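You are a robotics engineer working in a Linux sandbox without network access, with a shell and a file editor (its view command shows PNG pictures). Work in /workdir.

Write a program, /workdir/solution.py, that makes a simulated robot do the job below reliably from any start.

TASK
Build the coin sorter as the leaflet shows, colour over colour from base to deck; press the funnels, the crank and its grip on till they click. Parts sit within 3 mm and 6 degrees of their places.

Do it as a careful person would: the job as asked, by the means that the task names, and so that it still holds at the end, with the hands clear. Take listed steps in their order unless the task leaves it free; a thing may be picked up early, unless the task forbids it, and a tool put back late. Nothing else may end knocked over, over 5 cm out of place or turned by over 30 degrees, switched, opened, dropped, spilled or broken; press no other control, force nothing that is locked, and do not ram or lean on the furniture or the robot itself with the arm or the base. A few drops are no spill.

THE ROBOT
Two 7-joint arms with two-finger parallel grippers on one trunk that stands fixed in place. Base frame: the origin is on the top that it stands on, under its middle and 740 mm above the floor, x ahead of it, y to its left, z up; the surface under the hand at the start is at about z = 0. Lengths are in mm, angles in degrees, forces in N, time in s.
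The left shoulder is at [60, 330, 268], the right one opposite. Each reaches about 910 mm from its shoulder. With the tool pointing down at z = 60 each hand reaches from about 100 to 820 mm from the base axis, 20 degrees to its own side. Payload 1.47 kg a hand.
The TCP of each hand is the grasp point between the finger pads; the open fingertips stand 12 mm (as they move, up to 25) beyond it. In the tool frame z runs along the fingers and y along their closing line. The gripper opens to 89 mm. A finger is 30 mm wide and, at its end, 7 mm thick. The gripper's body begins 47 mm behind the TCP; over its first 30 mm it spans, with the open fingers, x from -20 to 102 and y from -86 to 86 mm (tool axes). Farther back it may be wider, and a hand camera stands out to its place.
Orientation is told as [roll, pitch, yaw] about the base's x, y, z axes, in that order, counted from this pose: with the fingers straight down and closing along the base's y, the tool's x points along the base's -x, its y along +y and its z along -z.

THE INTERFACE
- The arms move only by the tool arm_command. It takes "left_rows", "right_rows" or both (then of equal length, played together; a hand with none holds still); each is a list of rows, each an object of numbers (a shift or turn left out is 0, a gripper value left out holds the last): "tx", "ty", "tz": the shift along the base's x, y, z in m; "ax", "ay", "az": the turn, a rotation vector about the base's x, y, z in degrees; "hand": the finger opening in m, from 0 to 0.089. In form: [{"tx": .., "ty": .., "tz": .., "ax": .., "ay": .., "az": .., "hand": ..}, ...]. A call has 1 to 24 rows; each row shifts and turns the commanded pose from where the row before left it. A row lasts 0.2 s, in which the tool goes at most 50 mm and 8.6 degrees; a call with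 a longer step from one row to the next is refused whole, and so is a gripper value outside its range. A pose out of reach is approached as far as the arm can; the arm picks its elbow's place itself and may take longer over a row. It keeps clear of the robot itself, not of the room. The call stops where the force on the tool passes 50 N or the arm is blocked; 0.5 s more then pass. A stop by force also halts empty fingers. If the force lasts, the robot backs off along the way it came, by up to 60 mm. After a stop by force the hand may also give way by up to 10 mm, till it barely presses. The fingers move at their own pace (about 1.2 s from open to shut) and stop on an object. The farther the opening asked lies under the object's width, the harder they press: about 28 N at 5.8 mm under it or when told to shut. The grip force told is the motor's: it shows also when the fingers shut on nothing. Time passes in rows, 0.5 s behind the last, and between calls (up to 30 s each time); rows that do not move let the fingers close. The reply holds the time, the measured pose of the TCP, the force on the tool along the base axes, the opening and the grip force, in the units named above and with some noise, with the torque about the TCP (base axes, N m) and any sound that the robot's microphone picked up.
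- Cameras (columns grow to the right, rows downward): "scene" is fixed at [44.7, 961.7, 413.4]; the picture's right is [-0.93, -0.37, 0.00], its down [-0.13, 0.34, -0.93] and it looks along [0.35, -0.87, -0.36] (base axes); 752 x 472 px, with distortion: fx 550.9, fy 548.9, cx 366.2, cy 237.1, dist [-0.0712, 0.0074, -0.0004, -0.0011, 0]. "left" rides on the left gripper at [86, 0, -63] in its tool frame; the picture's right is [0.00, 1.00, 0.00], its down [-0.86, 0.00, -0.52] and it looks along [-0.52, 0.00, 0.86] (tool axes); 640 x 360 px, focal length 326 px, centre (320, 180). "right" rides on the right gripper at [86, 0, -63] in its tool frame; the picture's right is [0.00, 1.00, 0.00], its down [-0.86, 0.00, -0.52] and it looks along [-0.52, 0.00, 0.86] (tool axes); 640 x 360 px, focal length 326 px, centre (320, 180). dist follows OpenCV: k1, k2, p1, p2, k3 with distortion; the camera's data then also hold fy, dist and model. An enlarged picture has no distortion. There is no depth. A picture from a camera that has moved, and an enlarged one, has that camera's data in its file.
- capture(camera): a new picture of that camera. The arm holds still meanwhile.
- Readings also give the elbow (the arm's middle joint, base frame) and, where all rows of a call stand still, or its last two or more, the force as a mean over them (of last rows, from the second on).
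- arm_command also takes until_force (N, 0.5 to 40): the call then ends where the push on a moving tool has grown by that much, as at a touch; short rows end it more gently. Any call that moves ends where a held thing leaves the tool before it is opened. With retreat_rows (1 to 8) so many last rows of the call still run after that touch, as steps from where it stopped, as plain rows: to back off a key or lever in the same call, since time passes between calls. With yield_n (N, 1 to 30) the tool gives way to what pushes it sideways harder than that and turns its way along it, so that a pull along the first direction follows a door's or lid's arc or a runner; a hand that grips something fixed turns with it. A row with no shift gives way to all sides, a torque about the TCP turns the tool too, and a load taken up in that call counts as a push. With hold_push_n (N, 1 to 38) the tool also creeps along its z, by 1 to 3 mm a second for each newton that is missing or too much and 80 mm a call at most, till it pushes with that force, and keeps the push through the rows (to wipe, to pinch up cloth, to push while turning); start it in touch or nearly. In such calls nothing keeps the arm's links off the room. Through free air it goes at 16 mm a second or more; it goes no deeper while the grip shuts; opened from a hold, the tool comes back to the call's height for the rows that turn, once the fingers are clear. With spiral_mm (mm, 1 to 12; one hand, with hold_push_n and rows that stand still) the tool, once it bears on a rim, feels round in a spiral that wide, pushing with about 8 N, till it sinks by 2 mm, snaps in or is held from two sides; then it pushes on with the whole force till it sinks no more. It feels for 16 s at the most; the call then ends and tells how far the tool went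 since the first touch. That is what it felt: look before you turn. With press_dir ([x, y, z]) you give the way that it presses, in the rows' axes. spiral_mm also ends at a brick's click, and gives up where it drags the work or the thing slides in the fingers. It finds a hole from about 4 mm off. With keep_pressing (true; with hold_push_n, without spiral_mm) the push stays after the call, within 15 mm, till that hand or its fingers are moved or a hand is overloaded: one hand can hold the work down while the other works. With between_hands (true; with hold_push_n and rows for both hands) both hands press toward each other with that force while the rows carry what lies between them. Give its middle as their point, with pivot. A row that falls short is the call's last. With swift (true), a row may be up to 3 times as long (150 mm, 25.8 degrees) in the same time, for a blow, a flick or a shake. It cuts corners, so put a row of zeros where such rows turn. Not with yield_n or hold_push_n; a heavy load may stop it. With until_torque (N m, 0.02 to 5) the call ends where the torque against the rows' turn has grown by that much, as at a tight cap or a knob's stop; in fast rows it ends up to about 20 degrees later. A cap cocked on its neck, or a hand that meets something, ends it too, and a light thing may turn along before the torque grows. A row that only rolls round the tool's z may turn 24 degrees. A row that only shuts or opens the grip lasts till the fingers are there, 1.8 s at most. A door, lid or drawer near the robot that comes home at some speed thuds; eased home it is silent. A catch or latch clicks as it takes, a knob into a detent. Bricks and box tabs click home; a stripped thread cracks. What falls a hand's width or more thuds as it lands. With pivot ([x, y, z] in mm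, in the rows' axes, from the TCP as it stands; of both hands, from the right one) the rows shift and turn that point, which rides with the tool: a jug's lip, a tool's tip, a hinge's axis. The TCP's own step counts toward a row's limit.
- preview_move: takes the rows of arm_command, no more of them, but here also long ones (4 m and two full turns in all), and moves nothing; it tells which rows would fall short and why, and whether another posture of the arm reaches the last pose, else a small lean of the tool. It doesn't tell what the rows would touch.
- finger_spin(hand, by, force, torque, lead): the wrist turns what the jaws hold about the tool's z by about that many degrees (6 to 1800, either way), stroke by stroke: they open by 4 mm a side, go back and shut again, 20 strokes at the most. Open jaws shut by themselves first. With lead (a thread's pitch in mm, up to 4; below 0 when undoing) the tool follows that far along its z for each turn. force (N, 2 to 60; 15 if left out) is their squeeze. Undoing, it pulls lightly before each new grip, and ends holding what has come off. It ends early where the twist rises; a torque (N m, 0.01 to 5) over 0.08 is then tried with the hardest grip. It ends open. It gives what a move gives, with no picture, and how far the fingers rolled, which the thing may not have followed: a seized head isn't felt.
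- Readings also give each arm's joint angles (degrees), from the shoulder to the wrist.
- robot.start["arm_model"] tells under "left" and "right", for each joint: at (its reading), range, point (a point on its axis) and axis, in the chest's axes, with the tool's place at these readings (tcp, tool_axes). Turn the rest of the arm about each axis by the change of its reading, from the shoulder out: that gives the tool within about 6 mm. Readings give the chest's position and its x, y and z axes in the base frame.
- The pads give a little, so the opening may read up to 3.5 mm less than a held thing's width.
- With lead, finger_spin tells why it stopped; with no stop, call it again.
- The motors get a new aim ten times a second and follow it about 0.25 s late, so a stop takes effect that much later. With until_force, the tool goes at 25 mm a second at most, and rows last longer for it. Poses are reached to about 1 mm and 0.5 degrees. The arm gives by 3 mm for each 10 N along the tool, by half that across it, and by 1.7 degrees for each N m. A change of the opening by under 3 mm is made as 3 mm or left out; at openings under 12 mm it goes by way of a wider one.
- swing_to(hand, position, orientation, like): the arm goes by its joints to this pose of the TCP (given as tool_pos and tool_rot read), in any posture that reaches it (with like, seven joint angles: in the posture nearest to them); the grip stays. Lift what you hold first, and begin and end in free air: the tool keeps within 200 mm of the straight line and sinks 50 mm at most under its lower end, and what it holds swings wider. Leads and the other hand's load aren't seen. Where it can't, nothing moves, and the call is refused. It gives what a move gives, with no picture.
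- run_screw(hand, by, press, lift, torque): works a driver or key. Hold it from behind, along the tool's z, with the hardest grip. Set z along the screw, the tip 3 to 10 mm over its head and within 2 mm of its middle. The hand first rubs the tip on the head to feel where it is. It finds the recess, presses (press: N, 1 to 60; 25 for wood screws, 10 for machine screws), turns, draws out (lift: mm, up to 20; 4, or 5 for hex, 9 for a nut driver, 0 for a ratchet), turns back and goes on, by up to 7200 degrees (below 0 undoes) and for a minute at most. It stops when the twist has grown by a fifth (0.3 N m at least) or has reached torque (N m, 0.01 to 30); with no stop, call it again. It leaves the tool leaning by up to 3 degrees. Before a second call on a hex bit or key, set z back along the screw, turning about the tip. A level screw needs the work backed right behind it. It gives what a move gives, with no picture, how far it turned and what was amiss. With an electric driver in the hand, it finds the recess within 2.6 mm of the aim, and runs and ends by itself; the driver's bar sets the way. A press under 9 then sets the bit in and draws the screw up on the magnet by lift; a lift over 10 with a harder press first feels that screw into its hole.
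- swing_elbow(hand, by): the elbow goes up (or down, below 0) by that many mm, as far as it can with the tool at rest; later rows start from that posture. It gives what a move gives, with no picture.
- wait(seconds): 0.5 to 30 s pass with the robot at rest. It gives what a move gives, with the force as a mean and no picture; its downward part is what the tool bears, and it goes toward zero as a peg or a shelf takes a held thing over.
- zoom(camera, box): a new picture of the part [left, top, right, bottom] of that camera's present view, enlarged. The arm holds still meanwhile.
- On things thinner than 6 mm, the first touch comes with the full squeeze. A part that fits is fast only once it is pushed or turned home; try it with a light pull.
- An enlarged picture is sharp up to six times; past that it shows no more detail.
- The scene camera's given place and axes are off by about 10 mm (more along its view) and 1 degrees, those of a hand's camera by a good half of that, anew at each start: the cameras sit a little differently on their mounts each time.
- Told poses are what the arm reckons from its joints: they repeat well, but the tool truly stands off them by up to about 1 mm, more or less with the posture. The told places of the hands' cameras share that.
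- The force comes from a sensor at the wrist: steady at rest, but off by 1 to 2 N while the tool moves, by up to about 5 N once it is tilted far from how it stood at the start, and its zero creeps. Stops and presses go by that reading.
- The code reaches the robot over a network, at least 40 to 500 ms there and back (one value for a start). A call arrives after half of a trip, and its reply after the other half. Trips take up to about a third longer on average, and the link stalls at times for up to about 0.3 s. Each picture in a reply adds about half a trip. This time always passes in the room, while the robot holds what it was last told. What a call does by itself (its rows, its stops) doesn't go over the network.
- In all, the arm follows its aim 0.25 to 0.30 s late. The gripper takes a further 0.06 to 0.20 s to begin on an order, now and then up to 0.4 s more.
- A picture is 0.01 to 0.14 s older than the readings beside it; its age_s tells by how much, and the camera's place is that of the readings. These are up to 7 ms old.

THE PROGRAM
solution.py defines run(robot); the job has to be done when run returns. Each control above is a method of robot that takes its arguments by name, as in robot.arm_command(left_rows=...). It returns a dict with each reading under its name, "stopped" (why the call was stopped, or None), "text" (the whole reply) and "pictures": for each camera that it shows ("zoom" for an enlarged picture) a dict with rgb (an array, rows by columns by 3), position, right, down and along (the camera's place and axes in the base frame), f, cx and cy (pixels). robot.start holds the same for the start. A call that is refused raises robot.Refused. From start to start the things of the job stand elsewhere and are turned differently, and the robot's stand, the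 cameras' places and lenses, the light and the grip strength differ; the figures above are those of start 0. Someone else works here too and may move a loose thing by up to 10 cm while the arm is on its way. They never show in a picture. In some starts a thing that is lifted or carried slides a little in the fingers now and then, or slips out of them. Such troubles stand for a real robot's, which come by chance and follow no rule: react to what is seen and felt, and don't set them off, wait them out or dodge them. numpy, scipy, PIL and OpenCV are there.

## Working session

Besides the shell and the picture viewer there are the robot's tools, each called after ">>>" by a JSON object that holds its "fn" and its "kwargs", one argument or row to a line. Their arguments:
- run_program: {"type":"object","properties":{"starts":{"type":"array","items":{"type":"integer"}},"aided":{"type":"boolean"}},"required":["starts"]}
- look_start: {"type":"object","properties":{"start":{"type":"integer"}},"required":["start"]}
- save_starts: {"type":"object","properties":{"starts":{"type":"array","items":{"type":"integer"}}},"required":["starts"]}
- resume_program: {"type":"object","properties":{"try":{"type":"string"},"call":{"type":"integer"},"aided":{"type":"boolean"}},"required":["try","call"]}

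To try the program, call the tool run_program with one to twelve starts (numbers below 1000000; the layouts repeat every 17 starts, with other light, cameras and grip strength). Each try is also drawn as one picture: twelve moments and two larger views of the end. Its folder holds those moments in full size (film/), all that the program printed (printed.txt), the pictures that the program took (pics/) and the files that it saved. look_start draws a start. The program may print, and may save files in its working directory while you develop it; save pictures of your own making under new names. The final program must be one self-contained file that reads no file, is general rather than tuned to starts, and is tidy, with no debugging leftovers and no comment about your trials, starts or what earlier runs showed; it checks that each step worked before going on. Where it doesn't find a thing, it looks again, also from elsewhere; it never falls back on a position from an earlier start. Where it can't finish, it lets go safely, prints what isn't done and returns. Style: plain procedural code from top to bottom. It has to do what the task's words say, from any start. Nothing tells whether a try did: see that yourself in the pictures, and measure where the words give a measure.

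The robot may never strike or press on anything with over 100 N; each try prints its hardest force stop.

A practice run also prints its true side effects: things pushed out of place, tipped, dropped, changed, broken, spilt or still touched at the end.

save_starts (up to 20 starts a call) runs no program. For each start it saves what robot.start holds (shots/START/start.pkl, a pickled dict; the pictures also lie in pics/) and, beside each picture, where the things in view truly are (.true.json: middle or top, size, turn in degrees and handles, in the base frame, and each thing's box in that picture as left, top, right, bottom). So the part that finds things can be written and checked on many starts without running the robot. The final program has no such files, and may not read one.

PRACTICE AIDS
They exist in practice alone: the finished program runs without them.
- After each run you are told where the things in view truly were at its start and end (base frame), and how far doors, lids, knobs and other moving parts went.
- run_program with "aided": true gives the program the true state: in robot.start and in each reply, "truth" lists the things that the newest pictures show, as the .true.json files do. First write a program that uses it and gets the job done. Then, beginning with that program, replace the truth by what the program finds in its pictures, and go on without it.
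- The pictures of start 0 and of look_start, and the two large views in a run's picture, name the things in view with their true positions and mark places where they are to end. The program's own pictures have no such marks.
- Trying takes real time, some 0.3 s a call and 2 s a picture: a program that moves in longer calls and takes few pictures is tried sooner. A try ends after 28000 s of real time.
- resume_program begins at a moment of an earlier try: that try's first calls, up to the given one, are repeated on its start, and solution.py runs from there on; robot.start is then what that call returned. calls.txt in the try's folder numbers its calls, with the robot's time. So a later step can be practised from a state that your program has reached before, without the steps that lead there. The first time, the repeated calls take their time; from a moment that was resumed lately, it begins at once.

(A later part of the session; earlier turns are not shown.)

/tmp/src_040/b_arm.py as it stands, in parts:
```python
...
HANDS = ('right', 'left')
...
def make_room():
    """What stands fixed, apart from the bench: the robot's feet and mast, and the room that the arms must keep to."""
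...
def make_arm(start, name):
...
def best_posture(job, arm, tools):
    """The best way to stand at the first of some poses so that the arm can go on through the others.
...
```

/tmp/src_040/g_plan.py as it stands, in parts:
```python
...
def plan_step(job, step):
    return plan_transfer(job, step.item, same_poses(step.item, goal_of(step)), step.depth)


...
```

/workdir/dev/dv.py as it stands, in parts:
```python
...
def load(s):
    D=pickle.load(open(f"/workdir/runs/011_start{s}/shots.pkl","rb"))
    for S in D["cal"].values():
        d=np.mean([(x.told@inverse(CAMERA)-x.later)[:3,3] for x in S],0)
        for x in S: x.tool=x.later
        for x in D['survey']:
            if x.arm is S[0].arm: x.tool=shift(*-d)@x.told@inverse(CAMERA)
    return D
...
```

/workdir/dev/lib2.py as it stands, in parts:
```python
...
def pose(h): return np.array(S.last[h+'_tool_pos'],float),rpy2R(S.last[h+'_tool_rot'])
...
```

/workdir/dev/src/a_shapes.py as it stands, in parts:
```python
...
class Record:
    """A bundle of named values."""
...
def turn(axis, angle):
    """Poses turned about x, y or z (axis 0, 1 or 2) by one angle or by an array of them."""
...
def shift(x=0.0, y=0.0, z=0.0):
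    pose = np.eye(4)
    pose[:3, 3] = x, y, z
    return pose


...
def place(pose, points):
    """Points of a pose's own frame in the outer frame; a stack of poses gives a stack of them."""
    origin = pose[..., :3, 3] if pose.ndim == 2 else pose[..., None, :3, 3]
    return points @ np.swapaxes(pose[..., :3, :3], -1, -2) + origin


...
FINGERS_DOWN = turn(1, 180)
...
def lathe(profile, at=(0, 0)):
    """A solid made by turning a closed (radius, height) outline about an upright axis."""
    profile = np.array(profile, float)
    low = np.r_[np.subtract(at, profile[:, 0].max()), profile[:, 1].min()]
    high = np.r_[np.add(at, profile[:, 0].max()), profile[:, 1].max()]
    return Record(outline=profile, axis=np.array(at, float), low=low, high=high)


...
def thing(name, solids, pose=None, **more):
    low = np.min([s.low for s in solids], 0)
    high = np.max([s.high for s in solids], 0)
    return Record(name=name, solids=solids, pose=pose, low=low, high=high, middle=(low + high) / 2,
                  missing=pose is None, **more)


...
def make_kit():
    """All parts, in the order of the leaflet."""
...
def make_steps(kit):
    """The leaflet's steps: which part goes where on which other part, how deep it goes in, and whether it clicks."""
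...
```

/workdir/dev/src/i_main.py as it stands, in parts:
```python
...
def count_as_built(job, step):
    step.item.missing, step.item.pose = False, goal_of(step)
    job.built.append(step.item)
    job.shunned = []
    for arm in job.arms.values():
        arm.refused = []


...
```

View /tmp/v.png

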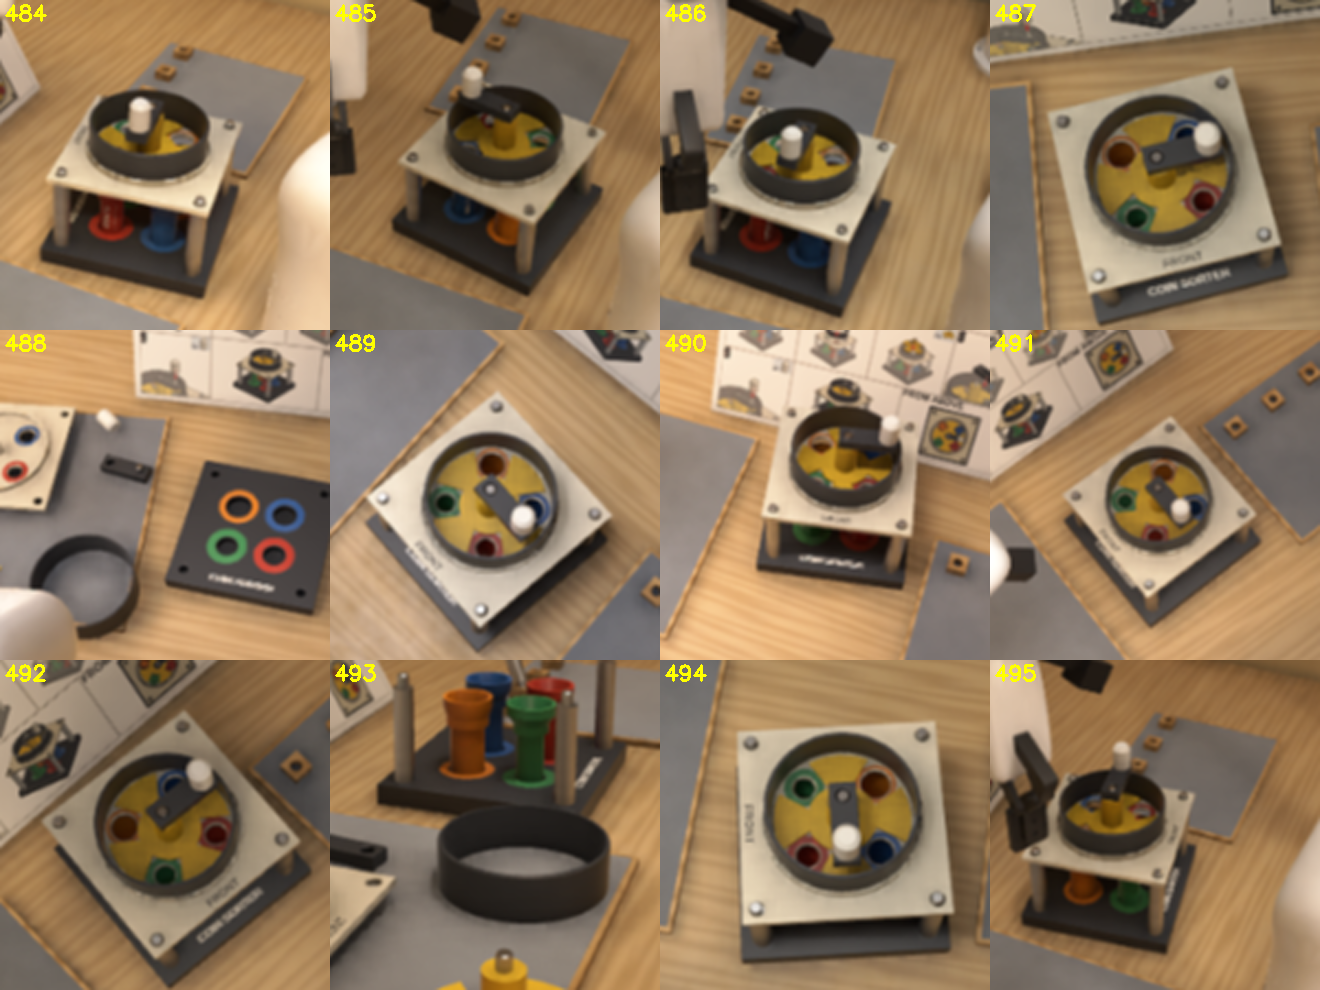

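```bash
cd /workdir/dev; sed -n '1,215p' src/g_plan.py
```

```text
# ---------------------------------------------------------------- planning a transfer

CRUISING_HEIGHT = 135.0
# By how much the fingers stand wider than a part, to take it and to let it go.
PICK_PLAY, TIGHT_PLAY, RELEASE_PLAY = 14.0, 6.0, 10.0
# Grasps that cost this much serve only to set a part aside or to turn it over.
MAKESHIFT = 150
SLIGHT, ASLANT = (0, 20, -20), (45, -45, 60, -60, 75, -75, 90, -90)


def grasp_of(width, low, tilt=0, frame=LEVEL, across=None, cost=0):
    """A way to hold a part: the tool's pose in the part's frame, leaning by tilt from the z axis of a frame on it.

    The fingers reach down to the height low in that frame, and by across past its axis. A lean that brings the
    camera low costs more, since the camera then judges distances poorly.
    """
    cos, sin = around(1, abs(tilt))
    across = 15 * cos + 10 * sin if across is None else across
    tip = shift(np.sign(tilt) * (15 * cos - across), 0, low + 15 * sin)
    pose = frame @ tip @ turn(1, tilt) @ FINGERS_DOWN @ shift(z=-fingertip(width))
    return Record(pose=pose, width=width, cost=cost + max(0.8 * tilt, -1.3 * tilt))


def crank_grasps():
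    """The crank is held by its sides at the hole; as makeshifts elsewhere along it, by its faces, or by its ends."""
    grasps = [grasp_of(22, 2.5, tilt, frame) for tilt in SLIGHT for frame in shift(3) @ turn(2, (0, 180))]
    for roll, tilt in product((0, 90, 180, 270), (0, 25, -25, 50, -50)):
        width, low, places = (12, -6, (-4, 15)) if roll % 180 else (22, -3.5, (-4, 22, 48))
        grasps += [grasp_of(width, low, tilt, frame, around(30, tilt)[0], MAKESHIFT + roll / 9)
                   for x in places for frame in shift(x, 0, 6) @ turn(0, roll) @ turn(2, (0, 180))]
    return grasps + [grasp_of(66, low, tilt, frame, 9, MAKESHIFT) for low, roll in ((-4, 0), (-2, 180))
                     for tilt in ASLANT[:4] for frame in shift(22, 0, 6) @ turn(0, roll) @ turn(2, (90, 270))]


def round_grasps(item):
    """A round part is held across its upper end; as makeshifts across its lower end, by a tip, or from end to end."""
    low, low_aslant, low_inverted = {'tube': (38, 28, 22), 'funnel': (13, 7, 16.3), 'pillar': (74, 62, 40),
                                     'grip': (8, 2.5, 0)}[item.kind]
    width, length, across = 2 * item.high[1], item.high[2], min(item.high[1] - 2.5, 12)
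    grasps = [grasp_of(width, low - abs(tilt) / 6, tilt) for tilt in (0, 15, -15, 30, -30)]
    grasps += [grasp_of(width, low_aslant, tilt, across=across) for tilt in ASLANT]
    if item.kind == 'funnel':
        # Upside down, it is taken by its collar.
        width, across = 2 * (TUBE_RADIUS[item.colour] + 3.2), 17
    else:
        # The fingertips cross the axis at the height tip.
        tip = {'tube': 52, 'pillar': 87, 'grip': 14}[item.kind]
        for end in (LEVEL, end_over_end(item))[:2 - item.two_ended]:
            for tilt in (25, -25, *ASLANT):
                cos, sin = around(1, abs(tilt))
                low = tip - max(0, 30 * cos - across) * sin / cos
                grasps.append(grasp_of(width, low, tilt, end, across, MAKESHIFT + 30))
            grasps += [grasp_of(width, tip, 0, end @ shift(x), cost=MAKESHIFT + 30) for x in (-8, 0, 8)]
    grasps += [grasp_of(width, low_inverted, tilt, end_over_end(item), across, MAKESHIFT) for tilt in ASLANT]
    if length < OPEN:
        endways = shift(*item.middle) @ turn(2, 90) @ turn(0, 90)
        grasps += [grasp_of(length, low, tilt, endways, 7, MAKESHIFT + 3 * (low + 7))
                   for low, tilt in ((-7, 5), (-7, -5), (-7, 30), (-7, -30), (-1, 5), (-1, -5))]
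    return grasps


def grasps_of(item):
    """The ways to hold a part, the best first."""
    if item.kind == 'deck':
        grasps = [grasp_of(12, 9, tilt, frame) for tilt in SLIGHT for frame in turn(2, range(0, 360, 30))]
    elif item.kind == 'hopper ring':
        grasps = [grasp_of(5, 14, tilt, frame) for tilt in SLIGHT for frame in shift(60.6) @ turn(2, (90, 270))]
    elif item.kind == 'star wheel':
        grasps = [grasp_of(26, 22, tilt, frame) for tilt in SLIGHT for frame in turn(2, (0, 30, 60))]
    else:
        grasps = crank_grasps() if item.kind == 'crank' else round_grasps(item)
    return sorted(grasps, key=cost_of)


def stations(item, pose, grasp, depth=12):
    """Poses of the tool about a grasp: drawn far back, just clear of the part, at it, and lifted with it."""
    tool = pose @ grasp
    clear = fingertip(0) - place(inverse(grasp), item.skin)[:, 2].min() + 8
    far = np.clip((CRUISING_HEIGHT + 25 - tool[2, 3]) / max(-tool[2, 2], 0.1), clear + 40, max(150, clear + 40))
    rise = max(CRUISING_HEIGHT - underside(item, pose), depth + 25)
    return tool @ shift(z=-far), tool @ shift(z=-clear), tool, shift(z=rise) @ tool


def crowding(job, item, pose, grasp, opening, depth=12):
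    """How tight it is for the gripper on its way to and from a grasp; infinite where it would touch something."""
    far, near, tool, lifted = stations(item, pose, grasp, depth)
    balls = gripper_balls(opening)
    centres = place(np.array([far, near, (near + tool) / 2, tool, (tool + lifted) / 2, lifted]), balls[:, :3])
    radii = balls[:, 3] + 4 * (balls[:, 3] > 0)
    floor = np.where(radii > 0, TRAY_TOP, np.clip(underside(item, pose), 0, TRAY_TOP))
    if (centres[..., 2] - radii - floor).min() < 1:
        return np.inf
    body = [other for other in job.room if other.name in ('foot', 'stand')]
    gaps = np.minimum(distance(obstacles(job, [item]), centres, radii + 20), distance(body, centres, radii + 32) - 12)
    gaps = (gaps - radii).min(0)
    return np.inf if gaps.min() < 1.2 else (np.exp(-gaps / 5) * (1 + radii / 2)).sum()


def hidden_part(job, item, pose, tool):
    """How much of a part other things hide from the camera of a tool, from 0 to 1."""
    points = place(pose, item.skin[::len(item.skin) // 12 + 1])
    return 1 - in_plain_sight(place(tool, CAMERA[:3, 3]), points, seen_things(job, item)).mean()


def best_way(job, arm, item, poses, grasp, openings, depth=None):
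    """The best of the poses of a part to take it in, or with a depth to put it in; None if there is none.

    The fingers get the first of the openings for which there is room. A way costs more where the camera
    will not see the part, and where the tool stood when something went wrong.
    """
    ways = []
    for pose in (pose for pose in poses if (pose @ grasp)[2, 2] < 0.1):
        for rank, opening in enumerate(openings):
            cost = 25 * rank + crowding(job, item, pose, grasp, opening, depth or 12)
            if np.isfinite(cost):
                break
        else:
            continue
        far, near, tool, lifted = stations(item, pose, grasp, depth or 12)
        found = best_posture(job, arm, [far, tool, lifted] if depth is None else [lifted, tool, far])
        if found is None:
            continue
        if depth is None:
            cost += 50 * (hidden_part(job, item, pose, far) + hidden_part(job, item, pose, near))
        else:
            cost += 150 * hidden_part(job, item, shift(z=depth + 22) @ pose, shift(z=depth + 22) @ tool)
        cost += 60 * sum(norm((tool - other)[:3, 3]) < 12 and np.abs(tool - other)[:3, :3].max() < 0.2
                         for other in job.shunned)
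        ways.append(Record(cost=cost + found[0], arm=arm, grasp=grasp, pose=pose, joints=found[1], opening=opening))
    return min(ways, key=cost_of, default=None)


def plan_transfer(job, item, goals, depth):
    """The best arm and grasp to take a part to one of the goals, which lie that deep in other parts; or None."""
    best, poses = None, alike_poses(item, item.pose)
    for grasp in grasps_of(item):
        if (best and best.cost < grasp.cost + 45) or (depth and grasp.cost >= MAKESHIFT):
            break
        for arm in job.arms.values():
            way = best_way(job, arm, item, poses, grasp.pose, (grasp.width + PICK_PLAY, grasp.width + TIGHT_PLAY))
            onward = way and best_way(job, arm, item, goals, grasp.pose, [grasp.width + RELEASE_PLAY], depth)
            if onward:
                way.cost, way.width = way.cost + onward.cost + grasp.cost + 10 * arm.resting, grasp.width
                best = min(best or way, way, key=cost_of)
    return best


def plan_step(job, step):
    return plan_transfer(job, step.item, same_poses(step.item, goal_of(step)), step.depth)


def plan_ahead(job, step, pose):
    """The plan for a step as it would be with its part in this pose, once the steps before it are done."""
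    present = [item.pose for item in job.kit]
    for earlier in job.steps[:job.steps.index(step)]:
        earlier.item.pose = goal_of(earlier)
    step.item.pose = pose
    plan = plan_step(job, step)
    for item, kept in zip(job.kit, present):
        item.pose = kept
    return plan


def bare_share(job, spots, radius):
    """How much of the ground about each spot the first pictures show as bare bench, from 0 to 1."""
    patch = np.vstack([around(radius * share, range(0, 360, 30)) for share in (0.4, 1)])
    patches = spots[:, None] + np.c_[patch, np.zeros(len(patch))]
    return np.max([(sample(colour_layer(shot, 'wood'), project(shot, patches))
                    * in_picture(project(shot, patches))).mean(1) for shot in job.overview], 0)


def spare_places(job, item):
    """For each arm, up to three spots of bare bench that have much room about them."""
    spots = np.mgrid[140:520:20, -380:600:20, 0:1].reshape(3, -1).T.astype(float)
    radius = norm(item.high - item.low) / 2 + 12
    bare = bare_share(job, spots, radius)
    room = distance(obstacles(job), spots + 15 * UP, 120.0)
    room = np.minimum(room, distance(job.kit[:1], spots, 200.0) - 50)
    chosen = []
    for arm in job.arms.values():
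        stretch = norm(spots[:, :2] - arm.shoulder[:2])
        merit = np.where((bare > 0.85) & (room > radius) & (stretch < 560), room - np.abs(stretch - 380) / 6, -np.inf)
        for _ in range(3):
            if np.isfinite(merit.max()):
                chosen.append(spots[merit.argmax()])
                merit[norm(spots - chosen[-1]) < 70] = -np.inf
    return chosen


def places_aside(job, item):
    """Places to put a part down in, upright ones and lying ones; each is a stack of poses that are as good."""
    upright = [turn(2, range(0, 360, 30)) @ grounded(item, LEVEL)] * (item.kind != 'pillar')
    lying = [turn(2, yaw) @ grounded(item, rest) @ turn(2, [0] if item.period else [90, 270])
             for rest in item.rests if abs(rest[2, 2]) < 0.5 for yaw in range(0, 360, 45)]
    spots = spare_places(job, item)
    return [[shift(*spot) @ poses for spot in spots for poses in kind] for kind in (upright, lying) if kind and spots]


def plan_aside(job, step):
    """A plan and the goals to move a part to a spare place, best to one from which it can go straight in; or None."""
    item, kinds = step.item, places_aside(job, step.item)
    plans = [plan_transfer(job, item, np.concatenate(places), 0) for places in kinds]
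    for places in (places for places, plan in zip(kinds, plans) if plan):
        onward = [plan_ahead(job, step, poses[0]) for poses in places]
        costs = np.array([plan.cost if plan else np.inf for plan in onward])
        for limit in (costs.min() + 30, 1000) if np.isfinite(costs.min()) else ():
            goals = np.concatenate([poses for poses, cost in zip(places, costs) if cost < limit])
            plan = plan_transfer(job, item, goals, 0)
            if plan:
                return plan, goals
    return next(((plan, np.concatenate(places)) for places, plan in zip(kinds, plans) if plan), None)


def lies_open(job, item, pose):
    """Whether the gripper has room for some grasp of a part in this pose."""
```

```bash
cd /workdir/dev; cat src/i_main.py; grep -n "holder" src/*.py; grep -n "def offjob" -A22 *.py | head -60
```

```text
# ---------------------------------------------------------------- the job

TRIES = 8


def withdraw(job, arm):
    """Rise clear of the parts; fingers that hold nothing for certain open first."""
    pause(job)
    arm.aim = tool_of(job, arm)
    if arm.load is not None and not holds_load(job, arm):
        arm.load.missing, arm.load = True, None
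    balls = hand_balls(job, arm)
    centres = place(arm.aim, balls[:, :3])
    if centres[:, 2].min() > CRUISING_HEIGHT - 5 and room_for(obstacles(job), centres, balls[:, 3]) > 25:
        return
    if arm.load is None:
        if opening_of(job, arm) < arm.width + 5:
            set_fingers(job, arm, arm.width + PICK_PLAY)
        move(job, arm, arm.aim @ shift(z=-40))
    lowest = place(arm.aim, hand_balls(job, arm)[:, :3])[:, 2].min()
    move(job, arm, shift(z=max(CRUISING_HEIGHT - lowest, 30)) @ arm.aim)


def put_back(job, arm):
    """Get rid of the load safely: where it came from, on a spare place, or on what is under the hand.

    A part that did not stand upright goes to a spare place first, where there is room for better grasps.
    """
    item = arm.load
    origin, spare = [same_poses(item, item.origin)], list(map(np.concatenate, places_aside(job, item)))
    for goals in origin + spare if item.origin[2, 2] > 0.99 else spare + origin:
        if lay_down(job, arm, goals):
            return
    move(job, arm, shift(z=-underside(item, item.pose)) @ arm.aim, until_force=3)
    let_go(job, arm)
    item.missing = True


def free_hand(job, arm):
    """Get a hand clear of the parts and empty."""
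    for _ in range(3):
        try:
            withdraw(job, arm)
            if arm.load is not None:
                put_back(job, arm)
            return
        except Setback as setback:
            print(f'Setback: {setback}.')


def fell_into_place(job, step):
    """Whether a part that went missing over its place stands in or on it."""
    item, last = step.item, step.item.pose
    if step.anchor in job.built and norm((last - goal_of(step))[:2, 3]) < 40:
        confirm(job, step)
        if item.missing:
            item.pose = last
    return not item.missing


def recover(job, setback):
    """After a setback, get the hands free and search for the parts that have gone missing."""
    print(f'Setback: {setback}.')
    for arm in job.arms.values():
        if not arm.resting:
            free_hand(job, arm)
    try:
        for step in job.steps * 2:
            item = step.item
            if item.missing and item.pose is not None and not (fell_into_place(job, step) or locate(job, item)):
                item.pose = None
    except Setback as setback:
        print(f'Setback: {setback}.')


def look_over_base(job, kinds):
    """Measure the base anew; the parts of these kinds that do not sit right on it count as not built."""
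    base = job.kit[0]
    shots = look_around(job, free_arms(job), middle_of(base), [(320, 25)] * 2, base, margin=15)
    if not measure_anchor(job, base, shots):
        locate_anchor(job, free_arms(job), base)
    for step in job.steps:
        if step.item.kind in kinds and not confirm(job, step, shots):
            job.built.remove(step.item)
            raise Setback(f'the {step.item.name} does not sit right')


def bring(job, step):
    """Take a part to its place, by way of a spare place if it cannot go there as it lies. Tells the arm."""
    item = step.item
    for _ in range(4):
        if item.missing and not locate(job, item):
            raise Setback(f'the {item.name} is not to be found')
        plan = plan_step(job, step)
        if plan is not None:
            take(job, item, plan)
            put_in(job, plan.arm, step)
            return plan.arm
        if step.tries == 1 or not (set_aside(job, step) or shove(job, item)):
            break
    raise Setback(f'the {item.name} cannot be reached')


def stands_at_place(step):
    if step.item.missing:
        return False
    off, turned = pose_error(step.item, step.item.pose, goal_of(step))
    return off < 7 and turned < 12


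def do_step(job, step):
    """Put a part in and make sure that it has clicked if it is to, or else that it sits right."""
    if step.item.kind == 'deck':
        covered = not step.item.missing and norm((step.item.pose - goal_of(step))[:2, 3]) < 130
        look_over_base(job, () if covered or step.tries > 3 else ('funnel', 'pillar'))
    seated = stands_at_place(step) and confirm(job, step)
    if not (seated or (step.clicks and stands_at_place(step))):
        arm = bring(job, step)
        seated = step.clicked or confirm(job, step, [photograph(job, arm)])
    if step.clicks and not (seated and step.clicked) and stands_at_place(step):
        arm = press(job, step)
        seated = step.clicked or (step.tries > 2 and confirm(job, step, [photograph(job, arm)]))
    if not seated:
        raise Setback(f'the {step.item.name} does not sit right')


def is_ill_placed(job, step):
    """Whether a part might roll off its tray, or the growing sorter would make it hard to reach."""
    item = step.item
    if abs(item.pose[2, 2]) < 0.5 and underside(item, item.pose) > 4:
        return True
    if distance(job.kit[:1], middle_of(item), 150.0) < 150:
        plan = plan_ahead(job, step, item.pose)
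        return plan is None or plan.cost > 170
    return False


def make_room_ahead(job):
    """Set aside the ill placed ones of the parts that come last."""
    for step in (step for step in job.steps if step.anchor is not job.kit[0]):
        for _ in range(3):
            try:
                if not step.item.missing and is_ill_placed(job, step):
                    set_aside(job, step)
                break
            except Setback as setback:
                recover(job, setback)


def count_as_built(job, step):
    step.item.missing, step.item.pose = False, goal_of(step)
    job.built.append(step.item)
    job.shunned = []
    for arm in job.arms.values():
        arm.refused = []


def build(job):
    """Go through the leaflet's steps, stage by stage.

    Within a stage, a part that has fallen on the base comes first, and one that gives other trouble waits its turn.
    """
    def turn_of(step):
        fallen = not step.item.missing and distance(job.kit[:1], middle_of(step.item) * (1, 1, 0), 20.0) < 5
        return step.stage, step.tries - 2 * fallen

    while True:
        waiting = [step for step in job.steps if step.item not in job.built]
        if not waiting:
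            return
        step = min(waiting, key=turn_of)
        if step.tries == TRIES:
            raise Setback(f'the {step.item.name} could not be put in')
        step.tries += 1
        try:
            do_step(job, step)
            count_as_built(job, step)
        except Setback as setback:
            if step.clicked:
                count_as_built(job, step)
            recover(job, setback)


def turn_crank(job, angle):
    """Take the crank by its grip and turn it about the deck's post."""
    deck, _, star, _, grip = job.kit[-5:]
    changes = deck.pose @ turn(2, np.linspace(0, angle, int(abs(angle) / 8) + 2)[1:]) @ inverse(deck.pose)
    plan = plan_transfer(job, grip, changes[-1] @ same_poses(grip, grip.pose), 0)
    if plan is None:
        raise Setback('the grip cannot be reached')
    arm = plan.arm
    close_on(job, grip, plan)
    start, last = arm.aim, grip.pose
    for change in changes:
        move(job, arm, change @ start, stride=2, until_force=8)
    let_go(job, arm)
    grip.pose = last
    shift_built(job, star, changes[-1] @ star.pose)


def set_crank(job):
    """See that the star wheel and the crank point as the leaflet shows, turn them if not, and tell whether they do."""
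    deck, _, star, crank, grip = job.kit[-5:]
    for _ in range(TRIES):
        try:
            shots = look_around(job, free_arms(job), middle_of(star), [(290, 20)] * 2, deck, margin=15)
            for anchor in (deck, star, crank):
                if not measure_anchor(job, anchor, shots):
                    locate_anchor(job, free_arms(job), anchor)
            grip.missing, grip.pose = False, goal_of(job.steps[-1])
            astray = [yaw_of(inverse(deck.pose) @ item.pose) for item in (star, crank)]
            astray[0] -= 90 * round((astray[0] - astray[1]) / 90)
            if abs(np.mean(astray)) < 2.5:
                return np.abs(astray).max() < 6
            turn_crank(job, -np.mean(astray))
        except Setback as setback:
            print(f'Setback: {setback}.')
            for arm in job.arms.values():
                arm.load = None
                if not arm.resting:
                    free_hand(job, arm)
    return False


def run(robot):
    kit = make_kit()
    job = Record(robot=robot, readings=dict(robot.start), sounds='', room=make_room(), kit=kit, built=kit[:1],
                 steps=make_steps(kit), arms={name: make_arm(robot.start, name) for name in HANDS}, overview=[],
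                 shunned=[], last_stop=None, dice=np.random.default_rng(0))
    for arm in job.arms.values():
        arm.aim = tool_of(job, arm)
    not_done = []
    try:
        survey(job)
        make_room_ahead(job)
        build(job)
        if not set_crank(job):
            not_done.append('the crank does not point as the leaflet shows')
    except Setback as setback:
        print(f'Stopped: {setback}.')
    for arm in job.arms.values():
        try:
            park(job, arm)
        except Setback:
            free_hand(job, arm)
    for step in job.steps:
        if step.item not in job.built:
            not_done.append(f'the {step.item.name} is not in place')
        elif step.clicks and not step.clicked:
            not_done.append(f'the {step.item.name} has not clicked')
    print('Not done: ' + '; '.join(not_done) + '.' if not_done else 'The coin sorter is built.')
src/b_arm.py:125:    return [other for other in obstacles(job, [item]) if other.name not in ('bounds', 'unknown', 'holder')]
src/f_survey.py:183:    job.room += [thing('holder', [lathe([(10, 0), (17, 0), (17, 21), (10, 21)])], shift(*item.pose[:2, 3]))
rs.py:17:def offjob(run,st,n,built=1):
rs.py-18-    d=rundir(run,st); last=getshot(d,n); S=[getshot(d,k) for k in range(1,9)]
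rs.py-19-    cal={}
rs.py-20-    for k in range(19,max(n,45)+1)[::-1]:
rs.py-21-        s=getshot(d,k); cal.setdefault(s.arm.name,s.arm)
rs.py-22-    for k in range(46,100):
rs.py-23-        if len(cal)==2 or not __import__('os').path.exists(f'{d}/shot{k}.pkl'): break
rs.py-24-        s=getshot(d,k); cal.setdefault(s.arm.name,s.arm)
rs.py-25-    for s in S: s.arm=cal[s.arm.name]
rs.py-26-    start=pickle.load(open('/workdir/shots/0/start.pkl','rb'))
rs.py-27-    room=[thing('leaflet',t.solids,t.pose) if t.name=='leaflet' else t for t in last.room]
rs.py-28-    room+=[thing('holder', [lathe([(10, 0), (17, 0), (17, 21), (10, 21)])], p) for nm,p in last.D['room'] if nm=='holder']
rs.py-29-    job=Record(readings=dict(start),room=room,kit=last.kit,built=last.kit[:built],steps=make_steps(last.kit),arms={n:make_arm(start,n) for n in HANDS},overview=S,refused=[],shunned=[],dice=np.random.default_rng(0))
rs.py-30-    for arm in job.arms.values():
rs.py-31-        spot = shift(330, 1.25 * arm.shoulder[1] + 90 * (arm.shoulder[1] < 0), 350)
rs.py-32-        arm.rest=min(filter(None,[best_posture(job, arm, [spot @ turn(2, yaw) @ FINGERS_DOWN]) for yaw in range(0, 360, 30)]), key=first)[1]
rs.py-33-    return job
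rs.py-34-if __name__=='__main__':
rs.py-35-    a=sys.argv[1:]; raw='-r' in a; a=[x for x in a if x!='-r']; d=rundir(*a[0].split(':')); ims=[]
rs.py-36-    for n in a[1:]:
rs.py-37-        s=getshot(d,int(n)); K=[p for p in s.kit if p.pose is not None]
rs.py-38-        im=s.rgb.copy() if raw else cv2.resize(draw(s,K,things=K),None,fx=.5,fy=.5,interpolation=cv2.INTER_AREA)
rs.py-39-        cv2.putText(im,n,(4,16),0,.5,(255,255,0),1); ims.append(im)
```

```bash
cd /workdir/dev; sed -n 172,195p src/f_survey.py; sed -n '/^def take/,/^def carry/p' src/h_handle.py; sed -n '/^def close_on/,/^def take/p' src/h_handle.py; cat > t74.py <<'E'
from pc import *
import dv
start=pickle.load(open('/workdir/shots/0/start.pkl','rb'))
kit=make_kit(); base=kit[0]; base.pose=shift(345,90,0)@turn(2,-90); base.missing=False
job=Record(readings=dict(start),room=make_room(),kit=kit,built=kit[:1],steps=make_steps(kit),arms={n:make_arm(start,n) for n in HANDS},overview=[],shunned=[],dice=np.random.default_rng(0))
for arm in job.arms.values():
    spot = shift(330, 1.25 * arm.shoulder[1] + 90 * (arm.shoulder[1] < 0), 350)
    arm.rest=min(filter(None,[best_posture(job, arm, [spot @ turn(2, yaw) @ FINGERS_DOWN]) for yaw in range(0, 360, 30)]), key=first)[1]
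for s in job.steps[:9]: count_as_built(job,s)
P=[i for i in job.kit if i.kind=='pillar']; item=P[1]
for p,y in ((P[2],-218),(P[3],-284)): p.pose,p.missing=shift(407,y,9),False
for y in (-86,-152,-218,-284): job.room.append(thing('holder', [lathe([(10, 0), (17, 0), (17, 21), (10, 21)])], shift(407,y)))
step=[s for s in job.steps if s.item is item][0]
for yaw in (-20,70,160,250):
    item.pose=shift(407,-152,9)@turn(2,yaw)@turn(1,21); item.missing=False
    t=time.time(); pl=plan_step(job,step)
    print(yaw,place(item.pose,item.middle).round(),None if pl is None else (round(pl.cost),pl.arm.name,(pl.pose@pl.grasp)[:3,2].round(2)),round(time.time()-t,1),flush=True)
E
OMP_NUM_THREADS=1 timeout 200 python t74.py
```

```text
    job.room.append(thing('leaflet', [block(530, 900, -900, 900, 0, 280)], np.eye(4)) if leaflet.missing else leaflet)
    for _ in range(2):
        doubtful = spot_parts(job)
        if not any(item.missing for item in job.kit):
            job.room = [item for item in job.room if item is not unknown]
        for item in doubtful:
            inspect(job, item)
    for item in job.kit:
        if item.missing:
            locate(job, item)
    job.room = [item for item in job.room if item is not unknown]
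    job.room += [thing('holder', [lathe([(10, 0), (17, 0), (17, 21), (10, 21)])], shift(*item.pose[:2, 3]))
                 for item in loose_parts(job) if item.kind == 'pillar']
def take(job, item, plan):
    close_on(job, item, plan)
    arm, lifted = plan.arm, stations(item, item.pose, plan.grasp)[3]
    must_move(job, arm, shift(z=20) @ arm.aim, stride=5)
    must_move(job, arm, shift(z=lifted[2, 3] - arm.aim[2, 3]) @ arm.aim)


def carry(job, arm, goals, depth):
def close_on(job, item, plan):
    """Go to a part, correcting its pose by two pictures on the way down, and close the fingers on it."""
    arm, plan.arm.width, item.pose = plan.arm, plan.width, plan.pose
    travel(job, arm, plan.joints)
    set_fingers(job, arm, plan.opening)
    for _ in range(2):
        if not follow(job, item, photograph(job, arm, item)):
            if item.missing:
                job.shunned.append(plan.pose @ plan.grasp)
            raise Setback(f'the {item.name} does not lie as it did')
        _, near, tool, _ = stations(item, item.pose, plan.grasp)
        must_move(job, arm, near, until_force=8)
    item.missing = True
    job.shunned.append(tool)
    if not move(job, arm, tool, stride=5, until_force=5):
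        if norm((tool_of(job, arm) - tool)[:3, 3]) > 6:
            raise Setback(f'the fingers met something on their way to the {item.name}')
        move(job, arm, shift(z=1.5) @ arm.aim)
    set_fingers(job, arm, 0)
    pause(job)
    if not holds_load(job, arm):
        raise Setback(f'the fingers did not close on the {item.name}')
    job.shunned.pop()
    item.missing, item.origin = False, item.pose
    arm.load, arm.grasp = item, inverse(tool_of(job, arm)) @ item.pose
    arm.grasp[1, 3] += place(inverse(plan.grasp), item.middle)[1] - place(arm.grasp, item.middle)[1]


def take(job, item, plan):
-20 [ 426. -159.   60.] (53, 'right', array([-0.34,  0.12, -0.93])) 1.1
70 [ 414. -133.   60.] (50, 'left', array([-0.12, -0.34, -0.93])) 2.1
160 [ 388. -145.   60.] (48, 'left', array([ 0.34, -0.12, -0.93])) 2.4
250 [ 400. -171.   60.] (61, 'right', array([ 0.12,  0.34, -0.93])) 2.2
```

```bash
cd /workdir/dev; cp ../solution.py solution_041.py; rm -rf /tmp/src_041; cp -r src /tmp/src_041
```

```text
(no output)
```

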